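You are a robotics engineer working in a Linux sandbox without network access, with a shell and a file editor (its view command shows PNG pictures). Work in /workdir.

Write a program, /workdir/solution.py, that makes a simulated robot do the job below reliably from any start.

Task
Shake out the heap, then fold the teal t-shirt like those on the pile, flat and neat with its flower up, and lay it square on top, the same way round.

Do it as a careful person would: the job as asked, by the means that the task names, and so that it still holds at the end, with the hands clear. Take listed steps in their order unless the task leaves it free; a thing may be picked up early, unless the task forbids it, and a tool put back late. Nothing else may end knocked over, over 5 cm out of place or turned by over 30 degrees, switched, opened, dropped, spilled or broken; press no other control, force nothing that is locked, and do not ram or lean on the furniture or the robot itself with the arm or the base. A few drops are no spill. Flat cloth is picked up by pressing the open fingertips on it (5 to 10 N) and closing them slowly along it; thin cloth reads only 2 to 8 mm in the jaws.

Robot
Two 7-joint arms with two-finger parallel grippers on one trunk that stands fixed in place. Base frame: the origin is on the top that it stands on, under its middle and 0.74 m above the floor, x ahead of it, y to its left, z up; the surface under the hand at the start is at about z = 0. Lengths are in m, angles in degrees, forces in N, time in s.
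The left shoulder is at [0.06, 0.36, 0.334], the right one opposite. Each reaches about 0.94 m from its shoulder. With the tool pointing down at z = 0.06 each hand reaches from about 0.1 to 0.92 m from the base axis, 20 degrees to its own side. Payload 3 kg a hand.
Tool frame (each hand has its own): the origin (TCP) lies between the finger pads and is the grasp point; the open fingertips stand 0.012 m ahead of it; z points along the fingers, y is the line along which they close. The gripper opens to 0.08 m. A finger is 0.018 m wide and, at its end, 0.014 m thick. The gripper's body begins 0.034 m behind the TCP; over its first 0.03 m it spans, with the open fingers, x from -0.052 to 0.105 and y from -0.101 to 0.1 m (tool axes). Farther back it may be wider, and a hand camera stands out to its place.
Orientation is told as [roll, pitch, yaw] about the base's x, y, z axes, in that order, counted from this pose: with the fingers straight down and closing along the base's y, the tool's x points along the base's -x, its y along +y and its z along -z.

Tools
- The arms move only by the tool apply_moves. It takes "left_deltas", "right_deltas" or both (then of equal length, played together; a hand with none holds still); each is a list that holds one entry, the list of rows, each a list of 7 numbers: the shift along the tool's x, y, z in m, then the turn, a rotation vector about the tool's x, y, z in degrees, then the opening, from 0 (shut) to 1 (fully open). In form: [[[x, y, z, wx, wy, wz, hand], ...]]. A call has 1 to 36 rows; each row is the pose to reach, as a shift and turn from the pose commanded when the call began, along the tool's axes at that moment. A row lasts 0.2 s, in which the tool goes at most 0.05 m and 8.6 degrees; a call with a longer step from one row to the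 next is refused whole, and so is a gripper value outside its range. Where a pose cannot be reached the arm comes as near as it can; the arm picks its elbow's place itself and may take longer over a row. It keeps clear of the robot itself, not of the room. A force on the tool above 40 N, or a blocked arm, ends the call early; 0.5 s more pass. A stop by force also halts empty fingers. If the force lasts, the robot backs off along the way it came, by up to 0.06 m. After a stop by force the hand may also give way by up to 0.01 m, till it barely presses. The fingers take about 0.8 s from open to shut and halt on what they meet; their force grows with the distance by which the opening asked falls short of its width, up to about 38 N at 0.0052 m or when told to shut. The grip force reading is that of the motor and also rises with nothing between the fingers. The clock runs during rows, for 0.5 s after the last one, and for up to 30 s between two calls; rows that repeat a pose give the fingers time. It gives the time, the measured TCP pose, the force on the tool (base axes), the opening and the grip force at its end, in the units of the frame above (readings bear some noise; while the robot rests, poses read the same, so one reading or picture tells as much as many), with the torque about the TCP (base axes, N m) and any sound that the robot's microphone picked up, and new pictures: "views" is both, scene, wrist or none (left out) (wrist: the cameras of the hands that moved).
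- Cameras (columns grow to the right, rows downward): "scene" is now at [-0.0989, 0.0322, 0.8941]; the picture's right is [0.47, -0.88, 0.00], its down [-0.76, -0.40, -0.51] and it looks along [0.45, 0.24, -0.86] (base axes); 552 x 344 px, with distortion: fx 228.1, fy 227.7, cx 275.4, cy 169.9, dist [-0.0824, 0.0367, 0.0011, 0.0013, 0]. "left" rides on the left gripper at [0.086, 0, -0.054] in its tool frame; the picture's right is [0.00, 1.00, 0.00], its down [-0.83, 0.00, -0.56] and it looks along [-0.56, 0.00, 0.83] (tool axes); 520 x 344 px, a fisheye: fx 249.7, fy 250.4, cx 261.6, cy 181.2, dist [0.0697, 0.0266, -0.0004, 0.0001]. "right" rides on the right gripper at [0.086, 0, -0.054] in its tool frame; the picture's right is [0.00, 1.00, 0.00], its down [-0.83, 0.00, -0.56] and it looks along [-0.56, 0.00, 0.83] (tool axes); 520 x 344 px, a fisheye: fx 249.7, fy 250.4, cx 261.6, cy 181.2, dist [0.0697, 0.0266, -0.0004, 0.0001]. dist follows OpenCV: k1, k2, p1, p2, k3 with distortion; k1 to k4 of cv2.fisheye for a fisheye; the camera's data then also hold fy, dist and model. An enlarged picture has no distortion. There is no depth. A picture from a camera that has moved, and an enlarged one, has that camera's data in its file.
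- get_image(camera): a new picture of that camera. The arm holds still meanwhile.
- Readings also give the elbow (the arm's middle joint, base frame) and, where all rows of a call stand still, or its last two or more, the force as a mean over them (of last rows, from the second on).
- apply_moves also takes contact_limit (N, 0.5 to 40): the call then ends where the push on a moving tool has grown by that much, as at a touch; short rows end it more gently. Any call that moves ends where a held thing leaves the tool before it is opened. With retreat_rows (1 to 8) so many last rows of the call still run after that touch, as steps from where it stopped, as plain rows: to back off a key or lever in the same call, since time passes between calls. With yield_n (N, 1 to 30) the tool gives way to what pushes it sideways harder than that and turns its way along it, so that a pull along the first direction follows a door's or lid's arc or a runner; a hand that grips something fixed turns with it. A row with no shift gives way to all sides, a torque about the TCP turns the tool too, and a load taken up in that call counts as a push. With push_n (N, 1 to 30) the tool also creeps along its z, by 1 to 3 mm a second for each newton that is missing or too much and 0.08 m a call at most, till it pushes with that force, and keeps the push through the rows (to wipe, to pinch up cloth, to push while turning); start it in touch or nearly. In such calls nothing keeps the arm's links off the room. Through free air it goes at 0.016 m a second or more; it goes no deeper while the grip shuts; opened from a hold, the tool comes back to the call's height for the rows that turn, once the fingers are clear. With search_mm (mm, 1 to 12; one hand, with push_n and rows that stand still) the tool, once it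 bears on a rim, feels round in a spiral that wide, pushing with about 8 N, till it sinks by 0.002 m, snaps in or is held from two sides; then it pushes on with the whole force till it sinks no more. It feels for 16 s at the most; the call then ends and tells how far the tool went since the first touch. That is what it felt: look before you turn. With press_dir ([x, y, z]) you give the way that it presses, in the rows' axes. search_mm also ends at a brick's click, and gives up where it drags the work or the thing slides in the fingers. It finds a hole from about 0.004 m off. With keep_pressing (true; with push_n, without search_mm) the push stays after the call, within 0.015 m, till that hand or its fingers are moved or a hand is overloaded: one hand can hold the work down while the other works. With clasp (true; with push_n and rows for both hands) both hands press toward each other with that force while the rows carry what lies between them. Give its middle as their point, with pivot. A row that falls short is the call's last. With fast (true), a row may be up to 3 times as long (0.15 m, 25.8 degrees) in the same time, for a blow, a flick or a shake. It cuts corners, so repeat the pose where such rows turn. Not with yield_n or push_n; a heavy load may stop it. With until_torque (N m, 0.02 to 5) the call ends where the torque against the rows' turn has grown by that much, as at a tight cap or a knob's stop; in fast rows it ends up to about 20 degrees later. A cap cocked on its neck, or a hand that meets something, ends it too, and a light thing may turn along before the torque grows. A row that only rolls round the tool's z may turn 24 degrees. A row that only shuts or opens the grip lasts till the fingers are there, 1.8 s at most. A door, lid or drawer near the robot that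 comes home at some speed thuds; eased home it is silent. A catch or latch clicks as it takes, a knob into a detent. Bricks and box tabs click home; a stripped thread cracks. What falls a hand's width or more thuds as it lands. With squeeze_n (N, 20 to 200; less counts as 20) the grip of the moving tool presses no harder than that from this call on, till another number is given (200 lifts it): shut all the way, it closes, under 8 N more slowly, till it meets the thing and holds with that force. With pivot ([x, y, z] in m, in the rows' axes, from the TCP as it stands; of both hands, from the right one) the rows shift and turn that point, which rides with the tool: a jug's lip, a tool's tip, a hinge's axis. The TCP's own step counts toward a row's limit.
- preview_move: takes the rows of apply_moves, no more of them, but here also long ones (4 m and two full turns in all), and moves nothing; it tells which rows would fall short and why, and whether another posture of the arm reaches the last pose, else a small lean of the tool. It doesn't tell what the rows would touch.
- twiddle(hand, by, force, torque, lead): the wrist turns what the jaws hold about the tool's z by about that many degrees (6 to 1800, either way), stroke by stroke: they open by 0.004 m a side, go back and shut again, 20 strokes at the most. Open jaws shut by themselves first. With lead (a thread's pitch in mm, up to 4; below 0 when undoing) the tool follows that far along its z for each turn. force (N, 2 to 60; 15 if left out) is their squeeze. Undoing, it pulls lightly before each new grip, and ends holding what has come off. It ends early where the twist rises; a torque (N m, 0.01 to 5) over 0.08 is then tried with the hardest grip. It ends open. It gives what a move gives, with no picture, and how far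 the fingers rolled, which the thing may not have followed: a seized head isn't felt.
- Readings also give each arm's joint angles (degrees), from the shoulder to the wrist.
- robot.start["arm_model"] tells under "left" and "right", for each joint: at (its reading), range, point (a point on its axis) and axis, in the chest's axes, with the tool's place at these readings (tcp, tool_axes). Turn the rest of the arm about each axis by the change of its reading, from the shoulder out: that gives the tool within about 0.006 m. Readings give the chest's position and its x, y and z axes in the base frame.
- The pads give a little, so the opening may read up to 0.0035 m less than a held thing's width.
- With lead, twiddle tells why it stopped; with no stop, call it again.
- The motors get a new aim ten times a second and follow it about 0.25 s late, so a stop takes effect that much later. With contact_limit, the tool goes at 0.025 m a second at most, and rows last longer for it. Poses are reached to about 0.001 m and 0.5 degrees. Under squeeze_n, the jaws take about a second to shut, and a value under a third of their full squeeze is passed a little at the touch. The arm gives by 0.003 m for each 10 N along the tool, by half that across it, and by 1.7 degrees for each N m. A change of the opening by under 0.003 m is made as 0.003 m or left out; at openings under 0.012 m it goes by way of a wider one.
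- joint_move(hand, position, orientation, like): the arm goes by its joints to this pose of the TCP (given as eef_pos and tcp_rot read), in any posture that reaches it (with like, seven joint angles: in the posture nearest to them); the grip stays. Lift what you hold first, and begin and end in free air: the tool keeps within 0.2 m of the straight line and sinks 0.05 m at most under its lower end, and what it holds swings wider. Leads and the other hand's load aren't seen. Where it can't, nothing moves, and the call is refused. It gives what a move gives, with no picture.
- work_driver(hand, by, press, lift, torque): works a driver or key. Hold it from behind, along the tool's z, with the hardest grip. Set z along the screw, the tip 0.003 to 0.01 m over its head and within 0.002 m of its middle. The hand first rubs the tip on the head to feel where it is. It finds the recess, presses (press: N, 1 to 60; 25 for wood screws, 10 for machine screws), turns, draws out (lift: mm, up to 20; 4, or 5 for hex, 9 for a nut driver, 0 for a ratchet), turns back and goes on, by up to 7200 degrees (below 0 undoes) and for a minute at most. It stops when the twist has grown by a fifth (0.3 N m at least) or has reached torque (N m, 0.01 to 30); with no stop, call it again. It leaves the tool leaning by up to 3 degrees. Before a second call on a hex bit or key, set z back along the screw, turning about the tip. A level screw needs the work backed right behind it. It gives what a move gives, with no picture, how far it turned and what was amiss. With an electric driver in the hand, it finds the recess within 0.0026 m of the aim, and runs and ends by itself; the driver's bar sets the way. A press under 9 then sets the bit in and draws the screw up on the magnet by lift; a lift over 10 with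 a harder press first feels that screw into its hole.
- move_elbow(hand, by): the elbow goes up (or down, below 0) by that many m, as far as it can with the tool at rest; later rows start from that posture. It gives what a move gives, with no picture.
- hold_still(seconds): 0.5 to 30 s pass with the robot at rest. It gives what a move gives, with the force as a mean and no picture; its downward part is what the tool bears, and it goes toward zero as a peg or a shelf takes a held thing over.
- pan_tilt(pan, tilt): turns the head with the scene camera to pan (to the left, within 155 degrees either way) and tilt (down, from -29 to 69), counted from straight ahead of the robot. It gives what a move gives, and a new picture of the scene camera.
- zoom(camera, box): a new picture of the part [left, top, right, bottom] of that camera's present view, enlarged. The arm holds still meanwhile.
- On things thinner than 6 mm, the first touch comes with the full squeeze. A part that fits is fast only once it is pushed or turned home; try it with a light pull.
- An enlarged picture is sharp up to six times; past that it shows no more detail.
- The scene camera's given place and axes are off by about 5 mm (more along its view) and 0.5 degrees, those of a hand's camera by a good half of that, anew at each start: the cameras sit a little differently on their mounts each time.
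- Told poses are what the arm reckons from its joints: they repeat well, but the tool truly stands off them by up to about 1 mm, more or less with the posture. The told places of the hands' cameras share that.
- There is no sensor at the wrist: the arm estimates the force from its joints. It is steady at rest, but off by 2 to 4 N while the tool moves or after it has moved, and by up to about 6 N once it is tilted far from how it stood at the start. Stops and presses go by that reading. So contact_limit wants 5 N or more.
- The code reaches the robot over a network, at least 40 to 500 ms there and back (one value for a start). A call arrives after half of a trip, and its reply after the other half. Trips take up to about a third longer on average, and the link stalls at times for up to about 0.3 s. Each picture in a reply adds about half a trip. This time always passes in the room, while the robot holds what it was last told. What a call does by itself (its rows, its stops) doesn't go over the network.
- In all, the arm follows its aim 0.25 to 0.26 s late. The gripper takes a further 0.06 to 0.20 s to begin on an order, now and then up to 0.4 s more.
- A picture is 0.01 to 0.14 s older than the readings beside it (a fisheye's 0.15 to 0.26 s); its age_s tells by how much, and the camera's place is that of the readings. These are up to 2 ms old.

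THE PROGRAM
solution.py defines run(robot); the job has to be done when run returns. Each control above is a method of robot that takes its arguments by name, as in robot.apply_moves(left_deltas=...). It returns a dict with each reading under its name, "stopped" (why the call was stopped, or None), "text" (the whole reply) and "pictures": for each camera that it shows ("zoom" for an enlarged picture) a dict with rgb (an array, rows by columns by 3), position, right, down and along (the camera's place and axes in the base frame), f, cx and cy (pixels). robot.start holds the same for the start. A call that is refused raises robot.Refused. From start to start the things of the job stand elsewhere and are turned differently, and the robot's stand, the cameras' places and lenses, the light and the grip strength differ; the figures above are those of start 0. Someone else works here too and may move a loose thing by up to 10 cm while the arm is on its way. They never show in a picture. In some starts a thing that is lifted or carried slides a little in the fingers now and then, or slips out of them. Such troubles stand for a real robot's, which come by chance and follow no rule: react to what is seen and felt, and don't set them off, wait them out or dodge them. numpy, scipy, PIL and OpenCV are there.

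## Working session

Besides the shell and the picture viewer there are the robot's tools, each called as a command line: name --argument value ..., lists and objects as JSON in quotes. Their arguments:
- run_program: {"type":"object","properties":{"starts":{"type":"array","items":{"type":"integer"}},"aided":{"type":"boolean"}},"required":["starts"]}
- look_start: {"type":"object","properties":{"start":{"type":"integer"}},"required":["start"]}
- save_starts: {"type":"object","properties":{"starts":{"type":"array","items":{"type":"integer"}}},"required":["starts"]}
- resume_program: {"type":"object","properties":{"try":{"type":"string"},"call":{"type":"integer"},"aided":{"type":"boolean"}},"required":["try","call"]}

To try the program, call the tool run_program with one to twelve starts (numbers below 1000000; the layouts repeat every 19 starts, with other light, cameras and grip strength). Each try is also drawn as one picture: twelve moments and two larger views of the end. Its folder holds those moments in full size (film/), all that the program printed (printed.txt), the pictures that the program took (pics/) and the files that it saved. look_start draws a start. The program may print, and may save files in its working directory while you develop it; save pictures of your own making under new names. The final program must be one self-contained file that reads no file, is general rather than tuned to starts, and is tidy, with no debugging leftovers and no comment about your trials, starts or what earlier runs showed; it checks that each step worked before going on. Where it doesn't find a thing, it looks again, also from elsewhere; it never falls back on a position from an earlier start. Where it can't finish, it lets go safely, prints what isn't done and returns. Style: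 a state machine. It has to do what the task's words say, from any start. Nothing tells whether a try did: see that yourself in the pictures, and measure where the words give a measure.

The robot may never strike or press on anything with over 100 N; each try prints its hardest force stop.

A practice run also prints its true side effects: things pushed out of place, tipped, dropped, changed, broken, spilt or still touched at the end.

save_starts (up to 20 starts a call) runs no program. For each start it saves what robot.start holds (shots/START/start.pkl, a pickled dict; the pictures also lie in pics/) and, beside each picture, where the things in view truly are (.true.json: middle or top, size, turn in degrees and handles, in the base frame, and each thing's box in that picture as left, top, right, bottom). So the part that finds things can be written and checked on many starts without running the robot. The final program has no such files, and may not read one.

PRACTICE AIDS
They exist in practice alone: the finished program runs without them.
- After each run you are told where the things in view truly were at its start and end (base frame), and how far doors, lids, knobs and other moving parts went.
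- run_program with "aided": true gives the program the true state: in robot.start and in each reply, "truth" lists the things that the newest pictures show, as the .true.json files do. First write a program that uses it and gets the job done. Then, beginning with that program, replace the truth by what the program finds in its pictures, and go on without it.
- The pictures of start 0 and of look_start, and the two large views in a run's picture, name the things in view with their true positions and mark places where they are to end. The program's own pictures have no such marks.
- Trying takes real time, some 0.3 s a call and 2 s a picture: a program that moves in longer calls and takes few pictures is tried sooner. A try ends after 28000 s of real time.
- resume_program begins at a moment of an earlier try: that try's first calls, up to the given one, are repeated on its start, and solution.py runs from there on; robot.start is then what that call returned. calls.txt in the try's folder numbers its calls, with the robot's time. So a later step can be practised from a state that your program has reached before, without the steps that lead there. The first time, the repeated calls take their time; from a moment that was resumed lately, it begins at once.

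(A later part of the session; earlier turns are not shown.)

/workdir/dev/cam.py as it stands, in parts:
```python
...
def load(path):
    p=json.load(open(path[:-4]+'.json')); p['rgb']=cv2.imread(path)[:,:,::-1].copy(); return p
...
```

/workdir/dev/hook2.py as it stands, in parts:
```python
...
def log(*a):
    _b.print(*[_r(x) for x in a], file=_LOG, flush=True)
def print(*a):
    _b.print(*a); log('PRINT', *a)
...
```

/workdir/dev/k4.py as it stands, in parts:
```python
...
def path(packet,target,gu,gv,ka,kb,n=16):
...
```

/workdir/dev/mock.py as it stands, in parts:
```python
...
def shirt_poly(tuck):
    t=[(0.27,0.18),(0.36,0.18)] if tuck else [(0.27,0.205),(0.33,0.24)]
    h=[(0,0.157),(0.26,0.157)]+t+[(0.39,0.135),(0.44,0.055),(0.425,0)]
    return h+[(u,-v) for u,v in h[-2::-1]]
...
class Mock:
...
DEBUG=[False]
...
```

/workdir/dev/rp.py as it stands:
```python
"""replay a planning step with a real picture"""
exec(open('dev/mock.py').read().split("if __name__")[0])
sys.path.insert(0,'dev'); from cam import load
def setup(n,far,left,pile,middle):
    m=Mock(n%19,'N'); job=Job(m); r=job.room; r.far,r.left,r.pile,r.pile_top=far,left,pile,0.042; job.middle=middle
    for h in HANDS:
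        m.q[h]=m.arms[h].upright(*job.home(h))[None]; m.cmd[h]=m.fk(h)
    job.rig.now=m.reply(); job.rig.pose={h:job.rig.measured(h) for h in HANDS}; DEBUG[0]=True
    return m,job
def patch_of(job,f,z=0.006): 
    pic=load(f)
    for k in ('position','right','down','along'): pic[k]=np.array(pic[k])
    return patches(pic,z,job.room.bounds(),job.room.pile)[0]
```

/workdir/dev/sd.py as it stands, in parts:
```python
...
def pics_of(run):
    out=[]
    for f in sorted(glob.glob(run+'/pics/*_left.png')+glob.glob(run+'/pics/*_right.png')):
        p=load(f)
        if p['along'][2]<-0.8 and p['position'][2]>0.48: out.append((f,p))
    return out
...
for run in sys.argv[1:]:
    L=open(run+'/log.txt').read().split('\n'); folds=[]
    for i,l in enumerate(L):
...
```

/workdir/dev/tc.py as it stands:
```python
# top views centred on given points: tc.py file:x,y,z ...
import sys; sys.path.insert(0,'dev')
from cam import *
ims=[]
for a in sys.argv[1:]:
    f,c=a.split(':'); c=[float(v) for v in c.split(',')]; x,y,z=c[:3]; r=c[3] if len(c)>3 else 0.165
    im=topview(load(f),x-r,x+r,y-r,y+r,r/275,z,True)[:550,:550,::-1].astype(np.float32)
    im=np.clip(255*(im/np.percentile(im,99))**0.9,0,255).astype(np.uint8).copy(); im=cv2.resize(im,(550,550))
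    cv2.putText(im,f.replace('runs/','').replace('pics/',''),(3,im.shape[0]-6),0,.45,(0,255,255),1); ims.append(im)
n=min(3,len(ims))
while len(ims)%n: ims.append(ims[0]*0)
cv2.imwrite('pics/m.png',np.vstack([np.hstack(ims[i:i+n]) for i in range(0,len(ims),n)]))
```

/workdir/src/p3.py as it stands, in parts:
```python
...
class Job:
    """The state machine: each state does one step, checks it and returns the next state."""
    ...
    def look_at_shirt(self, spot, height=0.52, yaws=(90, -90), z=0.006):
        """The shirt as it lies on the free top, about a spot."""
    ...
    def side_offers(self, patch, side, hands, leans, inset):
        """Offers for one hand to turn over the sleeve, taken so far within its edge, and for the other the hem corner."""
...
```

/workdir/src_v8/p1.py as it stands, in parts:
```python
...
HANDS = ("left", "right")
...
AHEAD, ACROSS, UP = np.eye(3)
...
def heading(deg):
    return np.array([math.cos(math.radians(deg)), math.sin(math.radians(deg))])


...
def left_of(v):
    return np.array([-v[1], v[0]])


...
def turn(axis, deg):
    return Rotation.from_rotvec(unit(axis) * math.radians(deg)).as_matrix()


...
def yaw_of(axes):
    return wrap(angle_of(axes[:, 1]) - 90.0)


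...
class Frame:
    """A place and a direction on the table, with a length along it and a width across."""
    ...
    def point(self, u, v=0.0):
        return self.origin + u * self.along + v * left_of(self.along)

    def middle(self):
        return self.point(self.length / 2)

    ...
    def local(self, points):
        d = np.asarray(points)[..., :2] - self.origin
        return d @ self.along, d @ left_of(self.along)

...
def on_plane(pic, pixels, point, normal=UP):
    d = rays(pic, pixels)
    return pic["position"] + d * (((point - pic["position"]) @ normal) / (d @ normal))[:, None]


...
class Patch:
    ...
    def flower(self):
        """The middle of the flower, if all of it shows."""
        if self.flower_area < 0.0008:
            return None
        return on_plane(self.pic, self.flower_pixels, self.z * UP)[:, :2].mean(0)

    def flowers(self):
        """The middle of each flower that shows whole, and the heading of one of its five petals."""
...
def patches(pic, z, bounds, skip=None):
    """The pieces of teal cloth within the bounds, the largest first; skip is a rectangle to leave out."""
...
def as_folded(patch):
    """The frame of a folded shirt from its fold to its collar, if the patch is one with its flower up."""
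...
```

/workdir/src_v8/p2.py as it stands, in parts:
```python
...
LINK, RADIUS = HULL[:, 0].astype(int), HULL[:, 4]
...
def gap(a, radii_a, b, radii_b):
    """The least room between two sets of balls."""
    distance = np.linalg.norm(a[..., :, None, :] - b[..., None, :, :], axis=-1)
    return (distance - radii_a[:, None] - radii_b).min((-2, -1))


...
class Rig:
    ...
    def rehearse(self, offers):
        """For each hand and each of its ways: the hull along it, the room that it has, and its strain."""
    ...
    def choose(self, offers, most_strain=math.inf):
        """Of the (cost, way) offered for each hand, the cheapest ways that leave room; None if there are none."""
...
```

```bash
cd /workdir; cat dev/mock.py
```

```text
"""Offline dry run: kinematic robot, painted pictures, scripted cloth."""
import sys,pickle,json,time
exec(open('src/p1.py').read()+open('src/p2.py').read()+open('src/p3.py').read())
PILES={0:(.163,.562,-17),1:None}
def dens(P,n=12):
    P=np.array(P,float); return np.vstack([np.linspace(a,b,n,endpoint=False) for a,b in zip(P,np.roll(P,-1,0))])
def shirt_poly(tuck):
    t=[(0.27,0.18),(0.36,0.18)] if tuck else [(0.27,0.205),(0.33,0.24)]
    h=[(0,0.157),(0.26,0.157)]+t+[(0.39,0.135),(0.44,0.055),(0.425,0)]
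    return h+[(u,-v) for u,v in h[-2::-1]]
class Refused(Exception): pass
class Mock:
    Refused=Refused
    def __init__(s,n,case):
        s.start=pickle.load(open(f'shots/{n}/start.pkl','rb')); s.case=case
        s.arms={h:Arm(s.start,h) for h in HANDS}; s.q={h:np.array([s.start[h+'_joint angles']]) for h in HANDS}
        s.w={h:0.08 for h in HANDS}; s.t=0; s.head=s.start['head pan, tilt']
        T=json.load(open(f'shots/{n}/pics/000_scene.true.json'))['things']; c=np.array(T[0]['centre'][:2])
        s.far=0.645 if c[0]<0.15 else 0.745; s.left=0.545 if c[1]<0 else 0.845
        import glob
        p=[t for m in (n,n+19) for f in glob.glob(f'shots/{m}/pics/*.true.json') for t in json.load(open(f))['things'] if 'yaw' in t]
        if p: p=max(p,key=lambda t:t['centre'][2]); pc,pa=np.array(p['centre'][:2]),p['yaw']+90
        else:
            b=[as_folded(x) for x in patches(s.start['pictures']['scene'],0.04,Room(s.far,s.left).bounds())]; b=[x for x in b if x][0]; pc,pa=b.point(b.length/2),angle_of(b.along)
        s.pile=Frame(pc-0.106*heading(pa),heading(pa),0.212,0.178)
        s.cloth=[c+0.085*heading(a) for a in range(0,360,30)]; s.cmd={h:s.fk(h) for h in HANDS}
        s.flower=None; s.worst={}; s.state=''; s.room=Room(s.far,s.left,s.pile,0.042); s.calls=0
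    def fk(s,h):
        a=s.arms[h]; T,S=a.links(s.q[h]); return T[0,7]@a.tcp+S[0,7],T[0,7]@a.tool
    def reply(s,cams=()):
        s.calls+=1
        r={'t':s.t,'stopped':None,'text':'','pictures':{c:s.paint(c) for c in cams}}
        for h in HANDS:
            p,R=s.fk(h); r[h+'_eef_pos']=p; r[h+'_tcp_rot']=Rotation.from_matrix(R@TOOL_DOWN).as_euler('xyz',degrees=True)
            r[h+'_gripper_width']=s.w[h]; r[h+'_joint angles']=s.q[h][0]
        return r
    def paint(s,cam):
        if cam in HANDS:
            pic=dict(s.start['pictures'][cam]); p,R=s.fk(cam)
            pic.update(position=p+R@HAND_CAMERA,right=R[:,1],down=R@[-.829,0,-.559],along=R@[-.559,0,.829])
        else:
            pic=dict(s.start['pictures']['scene']); pan,tilt=s.head; R=turn(UP,pan)@turn(ACROSS,tilt)
            pic.update(right=-R[:,1],down=-R[:,2],along=R[:,0])
        H,W=pic['rgb'].shape[:2]; im=np.full((H,W,3),(120,115,110),np.uint8)
        d=rays(pic,np.mgrid[:W,:H].reshape(2,-1).T); g=pic['position']-d*(pic['position'][2]/np.minimum(d[:,2:],-1e-6))
        im[((g[:,0]<s.far)&(g[:,0]>-.1)&(g[:,1]<s.left)&(g[:,1]>s.left-1.24)).reshape(W,H).T]=(160,125,85)
        def poly(P,z,c):
            P=np.insert(dens(P),2,z,axis=1)
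            if ((P-pic['position'])@pic['along']).min()>0.03: cv2.fillPoly(im,[np.rint(project(pic,P)*8).astype(np.int32)],c,shift=3)
        def flower(c,z):
            for k in range(5): poly([c+0.025*heading(72*k)+0.011*heading(a) for a in range(0,360,30)],z,(230,230,220))
        if cam in HANDS or s.left<0.6:
            poly(s.pile.corners(),0.042,(40,130,140)); flower(s.pile.point(0.075),0.042)
        if s.cloth is not None: poly(s.cloth,0.006,(40,130,140))
        if s.flower is not None: flower(s.flower,0.01)
        pic['rgb']=im; return pic
    def note(s):
        b={h:s.arms[h].balls(s.q[h])[0] for h in HANDS}
        v=dict(arms=gap(b['left'],RADIUS,b['right'],RADIUS),wall=min(s.room.to_walls(x) for x in b.values()),gnd=min(s.room.to_ground(x) for x in b.values()),q6=min(q[0,5] for q in s.q.values()),own=min(gap(x[WRIST],RADIUS[WRIST],x[TRUNK],RADIUS[TRUNK]) for x in b.values()))
        w=s.worst.setdefault(s.state,{})
        for k in v: w[k]=min(w.get(k,9),v[k])
    def apply_moves(s,views=None,fast=False,push_n=None,**k):
        hs=[h for h in HANDS if h+'_deltas' in k]; n=len(k[hs[0]+'_deltas'][0]); assert n<=36
        base=dict(s.cmd)
        for i in range(n):
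            for h in hs:
                row=k[h+'_deltas'][0][i]; assert 0<=row[6]<=1
                p=base[h][0]+base[h][1]@row[:3]; R=base[h][1]@Rotation.from_rotvec(row[3:6],degrees=True).as_matrix()
                f=3 if fast else 1
                if np.linalg.norm(p-s.cmd[h][0])>0.05*f or np.degrees(Rotation.from_matrix(R.T@s.cmd[h][1]).magnitude())>8.6*f: raise Refused('step')
                s.cmd[h]=p,R
                s.q[h],m=s.arms[h].solve(s.q[h],(p-(0.008*UP if push_n else 0))[None],R[None],8); s.w[h]=max(0.003,row[6]*JAW)
                w=s.worst.setdefault(s.state,{}); w['miss']=min(w.get('miss',0),-m[0])
            s.note(); s.t+=0.2
        if push_n:
            for h in hs: s.cmd[h]=s.fk(h)
        s.t+=0.7
        if views and s.state=='fold_half': s.cloth=[p-[0.11,0] for p in s.cloth]
        return s.reply(hs if views else ())
    def get_image(s,camera): return s.reply([camera])
    def pan_tilt(s,pan,tilt): s.head=pan,tilt; return s.reply(['scene'])
    def zoom(s,camera,box): return {'pictures':{'zoom':s.paint('scene')}}
    def move_elbow(s,hand,by):
        s.q[hand]=s.arms[hand].upright(*s.fk(hand))[None]; s.t+=2; return s.reply()
    def joint_move(s,hand,position,orientation,like):
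        s.swings=getattr(s,'swings',0)+1
        for q in np.linspace(s.q[hand][0],like,20): s.q[hand]=q[None]; s.note()
        s.cmd[hand]=s.fk(hand); s.t+=2; return s.reply()
_choose=Rig.choose
DEBUG=[False]
def why(rig,offers):
    res=rig.rehearse({h:[w for _,w in o] for h,o in offers.items()})
    for h in offers:
        balls,room,strain=res[h]; print('   why unreachable',int(np.isinf(strain).sum())); room=np.where(np.isinf(strain),-9+room,room)
        i=int(np.argmax(room)); b=balls[i]
        terms=dict(wall=rig.room.to_walls(b)-.015,own=gap(b[:,WRIST],RADIUS[WRIST],b[:,TRUNK],RADIUS[TRUNK])-.02,mast=gap(b[:,WRIST],RADIUS[WRIST],MAST[:,:3],MAST[:,3])-.01,gnd=3*rig.room.to_ground(b))
        w=offers[h][i][1]
        print('   why',h,'ok',int((room>=0).sum()),'/',len(room),'best',round(room[i],3),'cost',offers[h][i][0],{k:(round(float(v.min()),3),int(v.argmin())) for k,v in terms.items()},'of',len(b),np.round(w[1 if len(w)>1 else 0][0],3))
    g=[(gap(res['left'][0][i],RADIUS,res['right'][0][j],RADIUS),i,j) for i in (np.where((res['left'][1]>=0)&np.isfinite(res['left'][2]))[0] if 'left' in offers else [0])[:120] for j in (np.where((res['right'][1]>=0)&np.isfinite(res['right'][2]))[0] if 'right' in offers else [0])[:120]]
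    if g: x=max(g,key=lambda x:x[0].min()); k=int(x[0].argmin()); a,b=res['left'][0][x[1],k],res['right'][0][x[2],k]; d=cdist(a,b)-RADIUS[:,None]-RADIUS; print('   why arms',np.round(x[0],3).tolist(),np.unravel_index(d.argmin(),d.shape),a[-6].round(2),b[-6].round(2))
def choose(self,offers,*a):
    r=_choose(self,offers,*a)
    if r is None and DEBUG[0] and not a: why(self,offers)
    return r
Rig.choose=choose
_safe=Rig.safe
def safe(self,ways):
    r=_safe(self,ways)
    if not r and DEBUG[0]: why(self,{h:[(0,w)] for h,w in ways.items()}); print({h:self.joints(h).round() for h in HANDS},{h:yaw_of(self.axes(h)) for h in HANDS})
    return r
Rig.safe=safe
def dry(n,case,verbose=False):
    DEBUG[0]=verbose; m=Mock(n,case); job=Job(m); G=globals(); job.check_stack=lambda:None
    G['hanging_outline']=lambda pic,grip: np.rint(project(pic,np.array([grip,grip-(0.47 if job.passes else 0.3)*UP,grip-0.1*ACROSS]))).astype(int)
    G['lowest_tip']=lambda sc,a,b,grip: grip+[-0.03,0.03*(-1)**n,-(0.43 if job.passes else 0.24)]
    orig=job.let_go
    m.hem=np.array([-1.,0]); Patch.seam=lambda p,f: 0.05*(f.along@m.hem>0.9); m.up=case=='F'
    def let_go(hands,*a,**k):
        L,R=[job.rig.place(h)[:2] for h in HANDS]; st=m.state; c=(L+R)/2; m.flower=None
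        if st=='spread_by_corners':
            j=1 if n%2 else -1; m.cloth=[c+[x,j*y] for x,y in ((-.01,.26),(.05,.2),(.18,.05),(.25,-.07),(.27,-.14),(.15,-.15),(.03,-.2),(-.01,-.26))]
        elif st=='spread_by_sleeves':
            m.cloth=[c+p for p in ((-.01,.235),(.05,.2),(.06,.157),(.33,.157),(.33,-.157),(.06,-.157),(.05,-.2),(-.01,-.235))]
            m.hem=np.array([-1.,0])
            if case in 'STUV' and not hasattr(m,'did'):
                m.did=1
                m.hem=heading((90,-90,70,-110)['STUV'.index(case)]+10*(n%3-1)); f=Frame(c+[0.18,0]-0.2*m.hem,m.hem); m.cloth=[f.point(*p) for p in shirt_poly(1)]
        elif st=='spread_by_hem':
            d=np.array([-1.,0]); m.hem=d; m.f=Frame(c-0.025*d,d); m.P=np.array(shirt_poly(n%2)); m.cloth=[m.f.point(*p) for p in m.P]
            if case=='R' and not hasattr(m,'did'): m.did=1; m.f=Frame(c-0.025*d,d); m.cloth=[m.f.point(min(p[0],0.37),p[1]*0.94) for p in m.P]
            if m.up: m.flower=m.f.point(0.29)
        elif st in ('turn_over','spread_by_shoulders'):
            d=np.array([-1.,0]) if st!='turn_over' else np.array([0,1.])*np.sign((R-L)[0]); m.hem=d; m.up=False
            kk=0.33 if st!='turn_over' else 0.28
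            f=Frame(c-kk*d,d); m.cloth=[f.point(min(p[0],kk+0.02),p[1]) for p in shirt_poly(1)]
        elif st=='fold_side':
            sd=job.sides_left[0]; m.P[:,1]=sd*np.minimum(sd*m.P[:,1],job.crease(m.P[:,0])); m.cloth=[m.f.point(*p) for p in m.P]
        elif st=='fold_half':
            m.cloth=[c+p for p in ((-.175,.09),(.03,.092),(.045,.05),(.045,-.05),(.03,-.092),(-.175,-.09))]; m.flower=c+[-0.095,0]
        elif st=='tow': m.cloth=None
        if verbose or st=='tow': print('   release',st,[(h,np.round(job.rig.place(h),3).tolist(),round(yaw_of(job.rig.axes(h))),round(math.degrees(math.acos(min(1,-job.rig.axes(h)[2,2]))))) for h in hands])
        orig(hands,*a,**k)
    job.let_go=let_go
    state=job.survey; out=[]
    while state:
        m.state=state.__name__; t=time.time(); t0=m.t
        try: state=state()
        except Trouble as e:
            import traceback
            print(n,case,'TROUBLE in',m.state,e,[f.name+':%d'%f.lineno for f in traceback.extract_tb(e.__traceback__)][1:]); return job,m
        if verbose: print(m.state,'cpu %.1f sim %.0f'%(time.time()-t,m.t-t0),{k:round(float(v),3) for k,v in m.worst.get(m.state,{}).items()})
    print(n,case,'turned'*('turn_over' in m.worst),job.spreads,getattr(m,'swings',0),'ok t=%.0f calls=%d middle=%.2f top=%.3f'%(m.t,m.calls,job.middle,job.room.pile_top),{k:(round(float(min(w[k] for w in m.worst.values())),3),min(m.worst,key=lambda s:m.worst[s][k])) for k in ('arms','wall','q6','gnd','own')})
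    return job,m
if __name__=='__main__':
    ns=[int(a) for a in sys.argv[2:]]
    for n in ns:
        for case in sys.argv[1].replace('v',''): dry(n,case,'v' in sys.argv[1])
```

```bash
cd /workdir; cp -r src src_v9; cat > dev/fz3.py <<'EOF'
"""side-fold feasibility against the middle"""
exec(open('dev/rp.py').read())
def one(n,mid,x,spin,k,tilts):
    m=Mock(n,'N'); m,job=setup(n,m.far,m.left,m.pile,mid); DEBUG[0]=False
    f=Frame(np.array([x,mid]),heading(180+spin),0.428,0.312)
    P=np.array(shirt_poly(0))*[0.428/0.44,1]
    for sd in (1,-1): P[:,1]=np.where(sd*P[:,1]>k,sd*k,P[:,1])
    m.cloth=[f.point(*p) for p in P]; job.shirt=f; patch=job.look_at_shirt(f.middle()); out=[]
    att=Job.attitudes
    for side in (1.0,-1.0):
        inward=-side*left_of(f.along); order=HANDS if inward[1]>0 else HANDS[::-1]
        for hands in (order,order[::-1]):
            off=job.side_offers(patch,side,hands,(0,),0.0)
            off[hands[0]]=[o for o in off[hands[0]] if -o[1][1][1][2,2]>math.cos(math.radians(tilts+1))]
            w=job.rig.choose(off)
            if w is None: out.append('      none          '); continue
            res=job.rig.rehearse({h:[w[h]] for h in w}); g=gap(res['left'][0][0],RADIUS,res['right'][0][0],RADIUS).min()
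            out.append(' '.join('%s%4.0f/%3.0f'%(h[0],yaw_of(w[h][1][1]),math.degrees(math.asin((turn(UP,-yaw_of(w[h][1][1]))@w[h][1][1])[0,2]))*-1) for h in hands)+' g%2.0f'%(1000*g))
    print(n,'mid %.2f x %.2f spin %d k %.2f'%(mid,x,spin,k),' | '.join(out),flush=True)
if __name__=='__main__':
    n=int(sys.argv[1]); xs=[float(v) for v in sys.argv[2].split(',')]
    for mid in [float(v) for v in sys.argv[3].split(',')]:
        for x in xs:
            for k in (0.185,0.21): one(n,mid,x,0,k,20)
EOF
(OMP_NUM_THREADS=1 python3 dev/fz3.py 2 0.655,0.68 0,0.05,0.1,0.15 > /tmp/a.txt 2>&1 & OMP_NUM_THREADS=1 python3 dev/fz3.py 4 0.585 0,0.05,0.1,0.15 > /tmp/b.txt 2>&1; OMP_NUM_THREADS=1 python3 dev/fz3.py 7 0.655,0.68 -0.17,-0.21 >> /tmp/b.txt 2>&1; wait); cat /tmp/a.txt /tmp/b.txt
```

```text
2 mid 0.00 x 0.66 spin 0 k 0.18 l-180/ 10 r   0/-10 g37 | r 168/ 20 l   0/-10 g52 | r   0/-10 l   0/-10 g36 | l-156/ 10 r   0/-10 g53
2 mid 0.00 x 0.66 spin 0 k 0.21 l-180/ 10 r   0/-10 g27 | r 156/ 20 l   0/-10 g46 | r   0/-10 l   0/-10 g28 | l-156/ 20 r   0/-10 g45
2 mid 0.00 x 0.68 spin 0 k 0.18 l -24/-20 r -12/-20 g61 | r 156/ 20 l   0/-20 g39 | r  24/-20 l  12/-20 g60 | l-168/ 20 r   0/-20 g32
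2 mid 0.00 x 0.68 spin 0 k 0.21 l -12/-20 r -12/-20 g45 | r 156/ 20 l   0/-20 g26 | r  12/-20 l  12/-20 g45 | l-156/ 20 r   0/-20 g25
2 mid 0.05 x 0.66 spin 0 k 0.18 l-180/ 20 r   0/-10 g40 | r 168/ 20 l   0/-10 g50 | r   0/-10 l   0/-10 g31 | l   0/-10 r   0/-10 g34
2 mid 0.05 x 0.66 spin 0 k 0.21 l-180/ 20 r   0/-10 g28 | r 168/ 20 l   0/-10 g36 | r   0/-10 l   0/-10 g23 | l  24/-10 r   0/-10 g46
2 mid 0.05 x 0.68 spin 0 k 0.18 l-156/ 20 r -12/-20 g23 | r 168/ 20 l   0/-20 g31 | r  24/-20 l  24/-20 g51 | l-156/ 20 r   0/-20 g37
2 mid 0.05 x 0.68 spin 0 k 0.21 l -12/-20 r -12/-20 g46 | r 156/ 20 l   0/-20 g22 | r  24/-20 l  24/-20 g42 | l-156/ 20 r   0/-20 g23
2 mid 0.10 x 0.66 spin 0 k 0.18 l-180/ 20 r   0/-10 g41 | r 168/ 20 l   0/-10 g47 | r   0/-10 l   0/-10 g26 |       none          
2 mid 0.10 x 0.66 spin 0 k 0.21 l-180/ 20 r   0/-10 g30 | r 168/ 20 l   0/-10 g35 | r   0/-10 l   0/-10 g18 |       none          
2 mid 0.10 x 0.68 spin 0 k 0.18 l-156/ 20 r   0/-20 g20 | r 168/ 20 l   0/-20 g28 | r  12/-20 l  24/-20 g38 | l-180/ -0 r  24/-20 g20
2 mid 0.10 x 0.68 spin 0 k 0.21 l -12/-20 r   0/-20 g41 | r   0/-10 l   0/-20 g21 | r  12/-20 l  24/-20 g27 | l -12/-10 r  24/-20 g43
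2 mid 0.15 x 0.66 spin 0 k 0.18 l-180/ 20 r   0/-10 g40 | r-180/ 20 l   0/-10 g42 | r-180/ 20 l   0/-10 g44 |       none          
2 mid 0.15 x 0.66 spin 0 k 0.21 l-180/ 20 r   0/-10 g29 | r-180/ 20 l   0/-10 g31 | r  24/-20 l   0/-10 g59 |       none          
2 mid 0.15 x 0.68 spin 0 k 0.18 l-156/ 20 r   0/-20 g21 | r   0/-10 l   0/-20 g25 | r   0/-20 l  24/-20 g22 |       none          
2 mid 0.15 x 0.68 spin 0 k 0.21 l -12/-20 r   0/-20 g38 | r 156/ 20 l   0/-20 g18 | r  24/-20 l  24/-20 g21 |       none          
4 mid 0.00 x 0.58 spin 0 k 0.18 l-180/ 10 r -12/-20 g40 | r -12/ 10 l -12/-20 g20 | r  12/-10 l  12/-20 g56 | l   0/ -0 r   0/-20 g39
4 mid 0.00 x 0.58 spin 0 k 0.21 l-180/ 10 r -12/-20 g31 |       none           | r 168/ 10 l  12/-20 g29 | l  24/ 10 r  24/-20 g21
4 mid 0.05 x 0.58 spin 0 k 0.18 l-180/ 20 r -12/-20 g45 | r 168/-10 l -12/-20 g19 | r  12/-10 l  12/-20 g45 | l  24/ 10 r  12/-20 g22
4 mid 0.05 x 0.58 spin 0 k 0.21 l-180/ 20 r -12/-20 g32 | r -24/ -0 l   0/-20 g21 | r  12/-10 l  12/-20 g31 |       none          
4 mid 0.10 x 0.58 spin 0 k 0.18 l-180/ 20 r   0/-20 g41 | r 168/ 20 l   0/-20 g58 | r   0/-10 l  12/-20 g20 |       none          
4 mid 0.10 x 0.58 spin 0 k 0.21 l-180/ 20 r   0/-20 g27 | r 168/ 20 l   0/-20 g48 | r  24/-20 l   0/-20 g27 |       none          
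4 mid 0.15 x 0.58 spin 0 k 0.18 l-168/ 10 r   0/-20 g37 | r-180/ 20 l   0/-20 g54 | r  24/-10 l -12/-20 g20 |       none          
4 mid 0.15 x 0.58 spin 0 k 0.21 l-156/ 20 r   0/-20 g33 | r-180/ 20 l   0/-20 g43 |       none           |       none          
7 mid -0.17 x 0.66 spin 0 k 0.18 l-180/ 10 r   0/-10 g37 |       none           | r 156/ 10 l   0/-10 g40 | l   0/-10 r   0/-10 g56
7 mid -0.17 x 0.66 spin 0 k 0.21 l   0/-10 r   0/-10 g32 |       none           | r 156/ 10 l   0/-10 g32 | l   0/-10 r   0/-10 g53
7 mid -0.17 x 0.68 spin 0 k 0.18 l -12/-20 r -24/-20 g44 |       none           | r 168/ 10 l   0/-20 g18 | l   0/-10 r   0/-20 g31
7 mid -0.17 x 0.68 spin 0 k 0.21 l -12/-20 r -24/-20 g33 |       none           | r  12/-10 l -12/-20 g20 | l   0/-10 r   0/-20 g22
7 mid -0.21 x 0.66 spin 0 k 0.18 l-180/ 10 r   0/-10 g27 |       none           | r 156/ 10 l   0/-10 g43 | l   0/-10 r   0/-10 g54
7 mid -0.21 x 0.66 spin 0 k 0.21 l -12/-20 r   0/-10 g22 |       none           | r 156/ 10 l   0/-10 g36 | l   0/-10 r   0/-10 g53
7 mid -0.21 x 0.68 spin 0 k 0.18 l   0/-20 r -24/-20 g33 |       none           | r 168/ 20 l   0/-20 g19 | l   0/-10 r   0/-20 g26
7 mid -0.21 x 0.68 spin 0 k 0.21 l -12/-20 r -24/-20 g31 |       none           | r  24/-10 l   0/-20 g20 | l   0/-10 r -12/-20 g18
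```

```bash
cd /workdir; cat > dev/pk.py <<'EOF'
# packet measures on saved pictures
import sys,glob,os; sys.path.insert(0,'dev')
from cam import load
exec(open('src/p1.py').read())
def L(f):
    pic=load(f)
    for k in ('position','right','down','along'): pic[k]=np.array(pic[k])
    return pic
def packet_pics():
    out=[]
    for run in sorted(glob.glob('runs/0[2-9]*_start*')):
        if not os.path.exists(run+'/log.txt'): continue
        for f in sorted(glob.glob(run+'/pics/*_left.png')+glob.glob(run+'/pics/*_right.png')):
            p=L(f)
            if p['along'][2]<-0.8 and 0.33<p['position'][2]<0.42:
                c=on_plane(p,[[p['cx'],p['cy']]],0*UP)[0]
                for q in patches(p,0.021,Frame(np.array([0.27,c[1]]),AHEAD[:2],0.47,0.5))[:1]:
                    if q.whole and 0.028<q.area<0.06 and q.centre[0]>0.36 and q.flower_area>0.0005: out.append((f,q))
    return out
if __name__=='__main__':
  for f,q in packet_pics():
    pk=as_folded(q); pts=on_plane(q.pic,q.flower_pixels,q.z*UP)[:,:2]; ev=np.linalg.eigvalsh(np.cov(pts.T))
    print(f[5:],'%.3f,%.3f'%tuple(q.centre),'iso %.2f r %.4f fa %.5f'%(np.sqrt(ev[0]/ev[1]),np.sqrt(ev.sum()),q.flower_area),len(q.flowers()),pk and 'L %.3f W %.3f fill %.3f fl u %.3f v %.3f'%(pk.length,pk.width,q.area/pk.length/pk.width,*pk.local(q.flower())))
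EOF
python3 dev/pk.py
```

```text
020_start8/pics/130_left.png 0.419,0.026 iso 0.83 r 0.0300 fa 0.00299 1 L 0.203 W 0.185 fill 0.863 fl u 0.055 v -0.007
025_start8/pics/130_left.png 0.424,0.018 iso 0.92 r 0.0338 fa 0.00412 1 L 0.226 W 0.184 fill 0.908 fl u 0.086 v -0.004
026_start8/pics/128_left.png 0.395,0.009 iso 0.91 r 0.0339 fa 0.00406 1 L 0.214 W 0.202 fill 0.884 fl u 0.064 v -0.006
027_start8/pics/132_left.png 0.395,0.009 iso 0.91 r 0.0339 fa 0.00400 1 L 0.212 W 0.202 fill 0.888 fl u 0.064 v -0.006
028_start15/pics/204_right.png 0.389,-0.003 iso 0.90 r 0.0329 fa 0.00373 1 L 0.194 W 0.172 fill 0.925 fl u 0.063 v -0.001
028_start2/pics/131_right.png 0.485,0.007 iso 0.95 r 0.0348 fa 0.00393 1 L 0.212 W 0.188 fill 0.915 fl u 0.061 v 0.002
028_start7/pics/243_right.png 0.480,-0.184 iso 0.91 r 0.0338 fa 0.00401 1 L 0.212 W 0.182 fill 0.885 fl u 0.057 v 0.001
029_start8/pics/133_left.png 0.395,0.009 iso 0.91 r 0.0339 fa 0.00400 1 L 0.212 W 0.202 fill 0.892 fl u 0.064 v -0.006
030_start8/pics/133_left.png 0.396,0.010 iso 0.92 r 0.0339 fa 0.00400 1 L 0.212 W 0.202 fill 0.889 fl u 0.064 v -0.006
030_start8/pics/152_left.png 0.392,0.130 iso 0.90 r 0.0330 fa 0.00375 1 None
031_start40/pics/126_right.png 0.485,-0.014 iso 0.95 r 0.0345 fa 0.00432 1 L 0.211 W 0.189 fill 0.870 fl u 0.071 v 0.007
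031_start45/pics/168_right.png 0.529,-0.178 iso 0.87 r 0.0303 fa 0.00341 1 L 0.224 W 0.238 fill 0.865 fl u 0.084 v -0.019
031_start47/pics/185_right.png 0.497,-0.112 iso 0.94 r 0.0345 fa 0.00437 1 L 0.220 W 0.190 fill 0.869 fl u 0.079 v -0.003
031_start49/pics/160_left.png 0.506,0.009 iso 0.98 r 0.0325 fa 0.00382 1 L 0.219 W 0.233 fill 0.849 fl u 0.071 v -0.013
033_start38/pics/119_right.png 0.401,0.033 iso 0.23 r 0.0678 fa 0.00052 0 None
033_start38/pics/126_right.png 0.497,-0.014 iso 0.96 r 0.0342 fa 0.00401 1 None
033_start42/pics/134_right.png 0.420,0.003 iso 0.98 r 0.0340 fa 0.00416 1 L 0.222 W 0.189 fill 0.891 fl u 0.079 v -0.008
033_start45/pics/166_right.png 0.543,-0.172 iso 0.96 r 0.0337 fa 0.00443 1 L 0.232 W 0.210 fill 0.870 fl u 0.093 v -0.010
033_start50/pics/168_right.png 0.496,-0.133 iso 0.97 r 0.0338 fa 0.00380 1 L 0.226 W 0.191 fill 0.878 fl u 0.085 v 0.001
033_start53/pics/132_right.png 0.426,-0.004 iso 0.94 r 0.0334 fa 0.00459 1 L 0.222 W 0.180 fill 0.874 fl u 0.076 v 0.005
034_start53/pics/134_right.png 0.426,-0.006 iso 0.94 r 0.0335 fa 0.00459 1 L 0.224 W 0.180 fill 0.877 fl u 0.077 v 0.005
035_start42/pics/136_right.png 0.421,0.004 iso 0.97 r 0.0342 fa 0.00414 1 L 0.225 W 0.190 fill 0.888 fl u 0.081 v -0.007
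036_start47/pics/187_right.png 0.497,-0.112 iso 0.95 r 0.0344 fa 0.00427 1 L 0.221 W 0.189 fill 0.870 fl u 0.079 v -0.003
037_start47/pics/188_right.png 0.497,-0.112 iso 0.94 r 0.0345 fa 0.00430 1 L 0.222 W 0.190 fill 0.866 fl u 0.079 v -0.003
038_start47/pics/188_right.png 0.497,-0.112 iso 0.95 r 0.0345 fa 0.00433 1 L 0.221 W 0.190 fill 0.870 fl u 0.079 v -0.003
039_start42/pics/137_right.png 0.421,0.004 iso 0.97 r 0.0342 fa 0.00420 1 L 0.224 W 0.190 fill 0.890 fl u 0.080 v -0.007
040_start53/pics/135_right.png 0.426,-0.006 iso 0.93 r 0.0336 fa 0.00451 1 L 0.224 W 0.180 fill 0.877 fl u 0.077 v 0.005
041_start59/pics/124_right.png 0.505,-0.018 iso 0.85 r 0.0320 fa 0.00402 1 L 0.210 W 0.178 fill 0.857 fl u 0.068 v -0.017
041_start62/pics/134_right.png 0.491,-0.042 iso 0.64 r 0.0305 fa 0.00270 1 L 0.208 W 0.194 fill 0.882 fl u 0.066 v -0.004
041_start63/pics/166_right.png 0.528,-0.161 iso 0.99 r 0.0328 fa 0.00341 1 L 0.232 W 0.218 fill 0.900 fl u 0.097 v -0.015
```

```bash
cd /workdir; python3 dev/tc.py runs/041_start59/pics/124_right.png:0.505,-0.018,0.021 runs/041_start62/pics/134_right.png:0.491,-0.042,0.021 runs/041_start63/pics/166_right.png:0.528,-0.161,0.021 runs/038_start47/pics/188_right.png:0.497,-0.112,0.021 runs/033_start50/pics/168_right.png:0.496,-0.133,0.021 runs/033_start38/pics/126_right.png:0.497,-0.014,0.021
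```

```text
(no output)
```

View /workdir/pics/m.png

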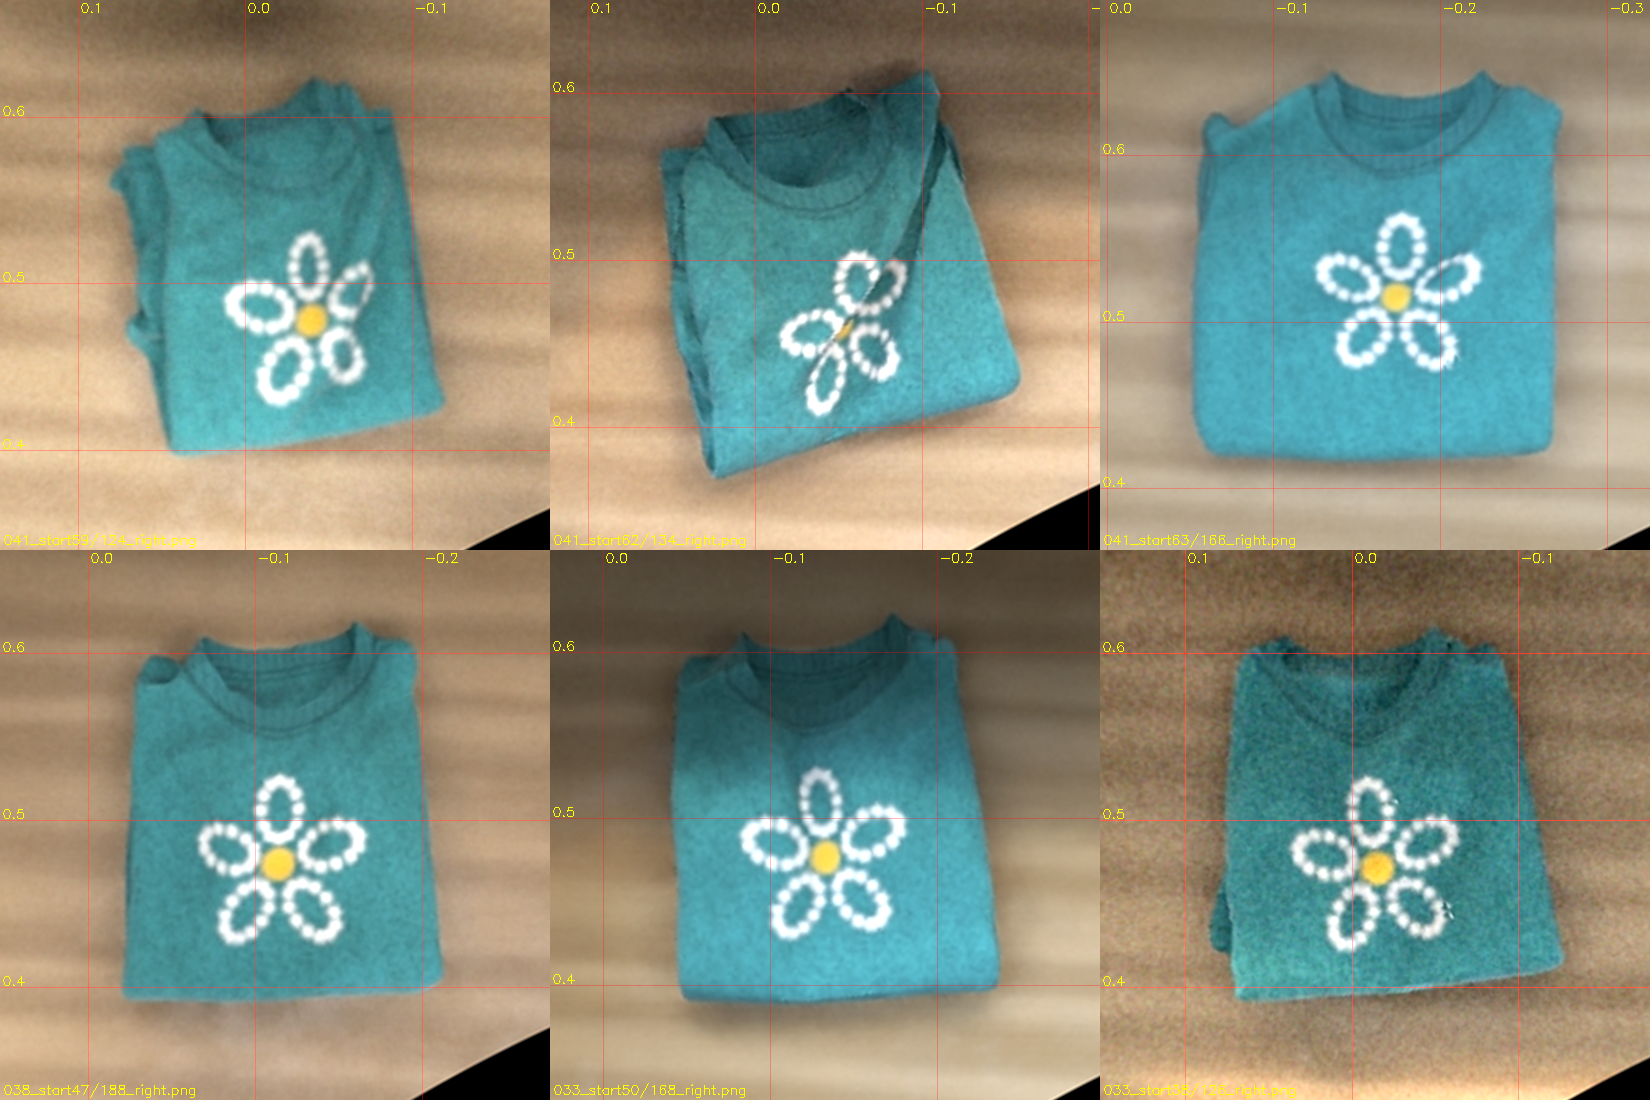

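```bash
cd /workdir; cat > dev/pf.py <<'EOF'
import sys,re,ast,numpy as np
for run in sys.argv[1:]:
    L=open(run+'/log.txt').read().split('\n'); st=''
    for i,l in enumerate(L):
        if l.startswith('STATE'): st=l.split()[1]
        if l.startswith('   pinch'):
            pi=ast.literal_eval(l.split('pinch',1)[1].strip()); rows=[m for m in L[i+1:i+8] if m.startswith('#') and ' apply' in m][:3]
            if len(rows)<3: continue
            out=''
            for h in pi:
                z=np.array(pi[h][2]); v=[]
                for m in rows:
                    g=re.search(r'\| %s (\S+) (\S+) (\S+) F (\S+) (\S+) (\S+) w (\S+)'%h[0],m); v.append([float(x) for x in g.groups()])
                v=np.array(v); out+=' | %s tilt%3.0f F %4.1f %4.1f %4.1f  z %4.0f->%4.0f (plan %3.0f) w %.1f'%(h[0],np.degrees(np.arccos(-z[2])),*(-v[:,3:6]@z),1000*v[1,2],1000*v[2,2],1000*pi[h][0][2],1000*v[2,6])
            print(run[5:],'%-17s'%st,out)
EOF
python3 dev/pf.py runs/041_*
```

```text
041_start57 spread_by_sleeves  | l tilt  0 F  2.2  1.6  6.0  z   20->  15 (plan  12) w 3.5 | r tilt 30 F -0.3  0.2  8.0  z   23->  18 (plan  15) w 3.3
041_start57 spread_by_hem      | l tilt  0 F  0.0  1.6  7.0  z   18->  15 (plan  12) w 3.3 | r tilt  0 F  0.3  0.9  6.7  z   18->  15 (plan  12) w 2.4
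041_start57 fold_side          | l tilt 40 F  0.1  6.0  6.2  z   19->  19 (plan  15) w 5.1 | r tilt 20 F  0.8  0.8  6.3  z   18->  17 (plan  14) w 2.9
041_start57 fold_side          | l tilt 20 F  0.6  4.4  7.6  z   17->  17 (plan  14) w 3.1 | r tilt 40 F -1.0 -0.7  8.1  z   19->  17 (plan  15) w 3.1
041_start59 spread_by_sleeves  | l tilt 30 F  1.3  0.2  6.7  z   23->  17 (plan  15) w 3.0 | r tilt  0 F  0.7 -0.2  6.0  z   20->  15 (plan  12) w 4.2
041_start59 spread_by_hem      | l tilt  0 F -0.6 -0.1  7.1  z   16->  15 (plan  12) w 8.4 | r tilt  0 F -0.5  0.7  7.1  z   17->  15 (plan  12) w 3.8
041_start59 fold_side          | l tilt 40 F  3.0  2.6  8.0  z   19->  19 (plan  15) w 4.2 | r tilt 20 F  0.8  1.0  7.3  z   19->  17 (plan  14) w 2.7
041_start59 fold_side          | l tilt 20 F  0.8 -0.3  8.7  z   20->  17 (plan  14) w 3.4 | r tilt 20 F -0.0  0.7  5.9  z   21->  18 (plan  14) w 6.5
041_start59 fold_half          | l tilt  5 F -0.8 -1.4  6.4  z   21->  17 (plan  16) w 3.8 | r tilt 45 F  0.9  1.6  2.9  z   27->  20 (plan  19) w 3.4
041_start59 tow                | l tilt 46 F -0.6  0.3  6.4  z   33->  22 (plan  20) w 4.9
041_start62 spread_by_sleeves  | l tilt  0 F -0.4 -0.7  7.1  z   20->  15 (plan  12) w 3.9 | r tilt 30 F  0.5  1.4  7.0  z   23->  17 (plan  15) w 4.2
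041_start62 spread_by_hem      | l tilt  0 F  0.8 -1.4  6.9  z   17->  15 (plan  12) w 7.6 | r tilt  0 F -0.5  0.3  7.1  z   18->  16 (plan  12) w 8.1
041_start62 fold_side          | l tilt 40 F -0.6  5.7  7.0  z   18->  19 (plan  15) w 5.0 | r tilt 20 F  1.0  0.2  6.2  z   18->  17 (plan  14) w 4.8
041_start62 fold_side          | l tilt 20 F -0.2  0.7  6.8  z   18->  17 (plan  14) w 2.5 | r tilt 40 F -1.3  0.2  7.2  z   20->  18 (plan  15) w 2.2
041_start62 fold_half          | l tilt  5 F -1.0 -0.2  6.6  z   24->  15 (plan  16) w 2.5 | r tilt 45 F  2.1  1.6  3.8  z   26->  19 (plan  19) w 2.2
041_start62 tow                | l tilt 31 F -1.8 -1.8  5.3  z   33->  18 (plan  20) w 3.6
041_start63 spread_by_sleeves  | l tilt  0 F -0.4 -0.6  7.1  z   20->  15 (plan  12) w 3.5 | r tilt 40 F  1.9  2.0  6.9  z   23->  17 (plan  15) w 3.5
041_start63 spread_by_hem      | l tilt  0 F  0.2  0.8  7.1  z   16->  15 (plan  12) w 4.2 | r tilt  0 F  0.1  2.2  5.6  z   17->  15 (plan  12) w 3.7
041_start63 turn_over          | l tilt 10 F -0.4  2.0  5.8  z   20->  16 (plan  13) w 3.5 | r tilt 20 F  0.5  2.1  6.6  z   21->  18 (plan  14) w 4.2
041_start63 spread_by_hem      | l tilt 40 F  1.1  2.4  6.5  z   19->  17 (plan  15) w 3.1 | r tilt 20 F  0.2  0.1  8.0  z   25->  17 (plan  14) w 2.9
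041_start63 fold_side          | l tilt 20 F  0.3 -0.4  8.0  z   18->  16 (plan  14) w 2.4 | r tilt 20 F  0.5  0.5  5.0  z   23->  18 (plan  14) w 2.4
041_start63 fold_side          | l tilt 20 F -0.3  0.4  5.9  z   18->  17 (plan  14) w 2.4 | r tilt 20 F  1.8  1.4  7.8  z   19->  17 (plan  14) w 2.4
041_start63 fold_half          | l tilt  5 F -0.3  0.0  7.2  z   27->  16 (plan  16) w 3.5 | r tilt 30 F  0.9  1.0  2.9  z   30->  23 (plan  19) w 2.4
041_start64 spread_by_sleeves  | l tilt  0 F -1.5 -1.1  6.6  z   20->  15 (plan  12) w 3.5 | r tilt 30 F  3.3  2.4  5.6  z   22->  18 (plan  15) w 3.5
041_start64 spread_by_sleeves  | l tilt 10 F  0.9  5.0  4.4  z   21->  20 (plan  13) w 2.9 | r tilt  0 F  0.9  3.3  6.9  z   17->  17 (plan  12) w 7.5
041_start64 spread_by_sleeves  | l tilt  0 F  0.0  0.3  6.9  z   19->  15 (plan  12) w 3.5 | r tilt 40 F  1.1  1.9  6.7  z   22->  21 (plan  15) w 6.4
041_start64 spread_by_hem      | l tilt  0 F  0.8  0.1  7.5  z   17->  15 (plan  12) w 3.5 | r tilt 20 F  1.6  0.7  6.8  z   19->  17 (plan  14) w 3.2
041_start65 spread_by_sleeves  | l tilt 40 F -1.8 -0.9  8.6  z   23->  18 (plan  15) w 2.8 | r tilt  0 F  0.4  0.6  8.9  z   20->  14 (plan  12) w 3.5
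041_start65 spread_by_hem      | l tilt  0 F  0.5  1.2  8.4  z   18->  14 (plan  12) w 3.8 | r tilt 10 F  0.9  1.8  6.8  z   18->  16 (plan  13) w 3.8
041_start65 fold_side          | l tilt 10 F  0.7  2.9  7.4  z   18->  17 (plan  13) w 3.2 | r tilt 20 F  0.9  0.3  7.2  z   23->  16 (plan  14) w 2.8
041_start65 fold_side          | l tilt 20 F  1.0  1.4  1.5  z   77->  19 (plan  14) w 35.3 | r tilt 10 F  1.0  0.1  0.5  z   83->  22 (plan  13) w 35.3
041_start65 fold_half          | l tilt 16 F -0.1  1.3  5.6  z   27->  17 (plan  18) w 2.4 | r tilt 45 F  2.5  1.2  1.3  z   27->  21 (plan  19) w 0.0
041_start65 fold_half          | l tilt 16 F -0.1  0.3  7.6  z   28->  17 (plan  18) w 2.8 | r tilt 45 F  2.7  3.2  2.9  z   29->  26 (plan  19) w 0.0
041_start65 fold_half          | l tilt 16 F  0.3  0.6  7.3  z   27->  17 (plan  18) w 3.5 | r tilt 45 F  2.5  1.9  2.2  z   29->  24 (plan  19) w 0.0
```

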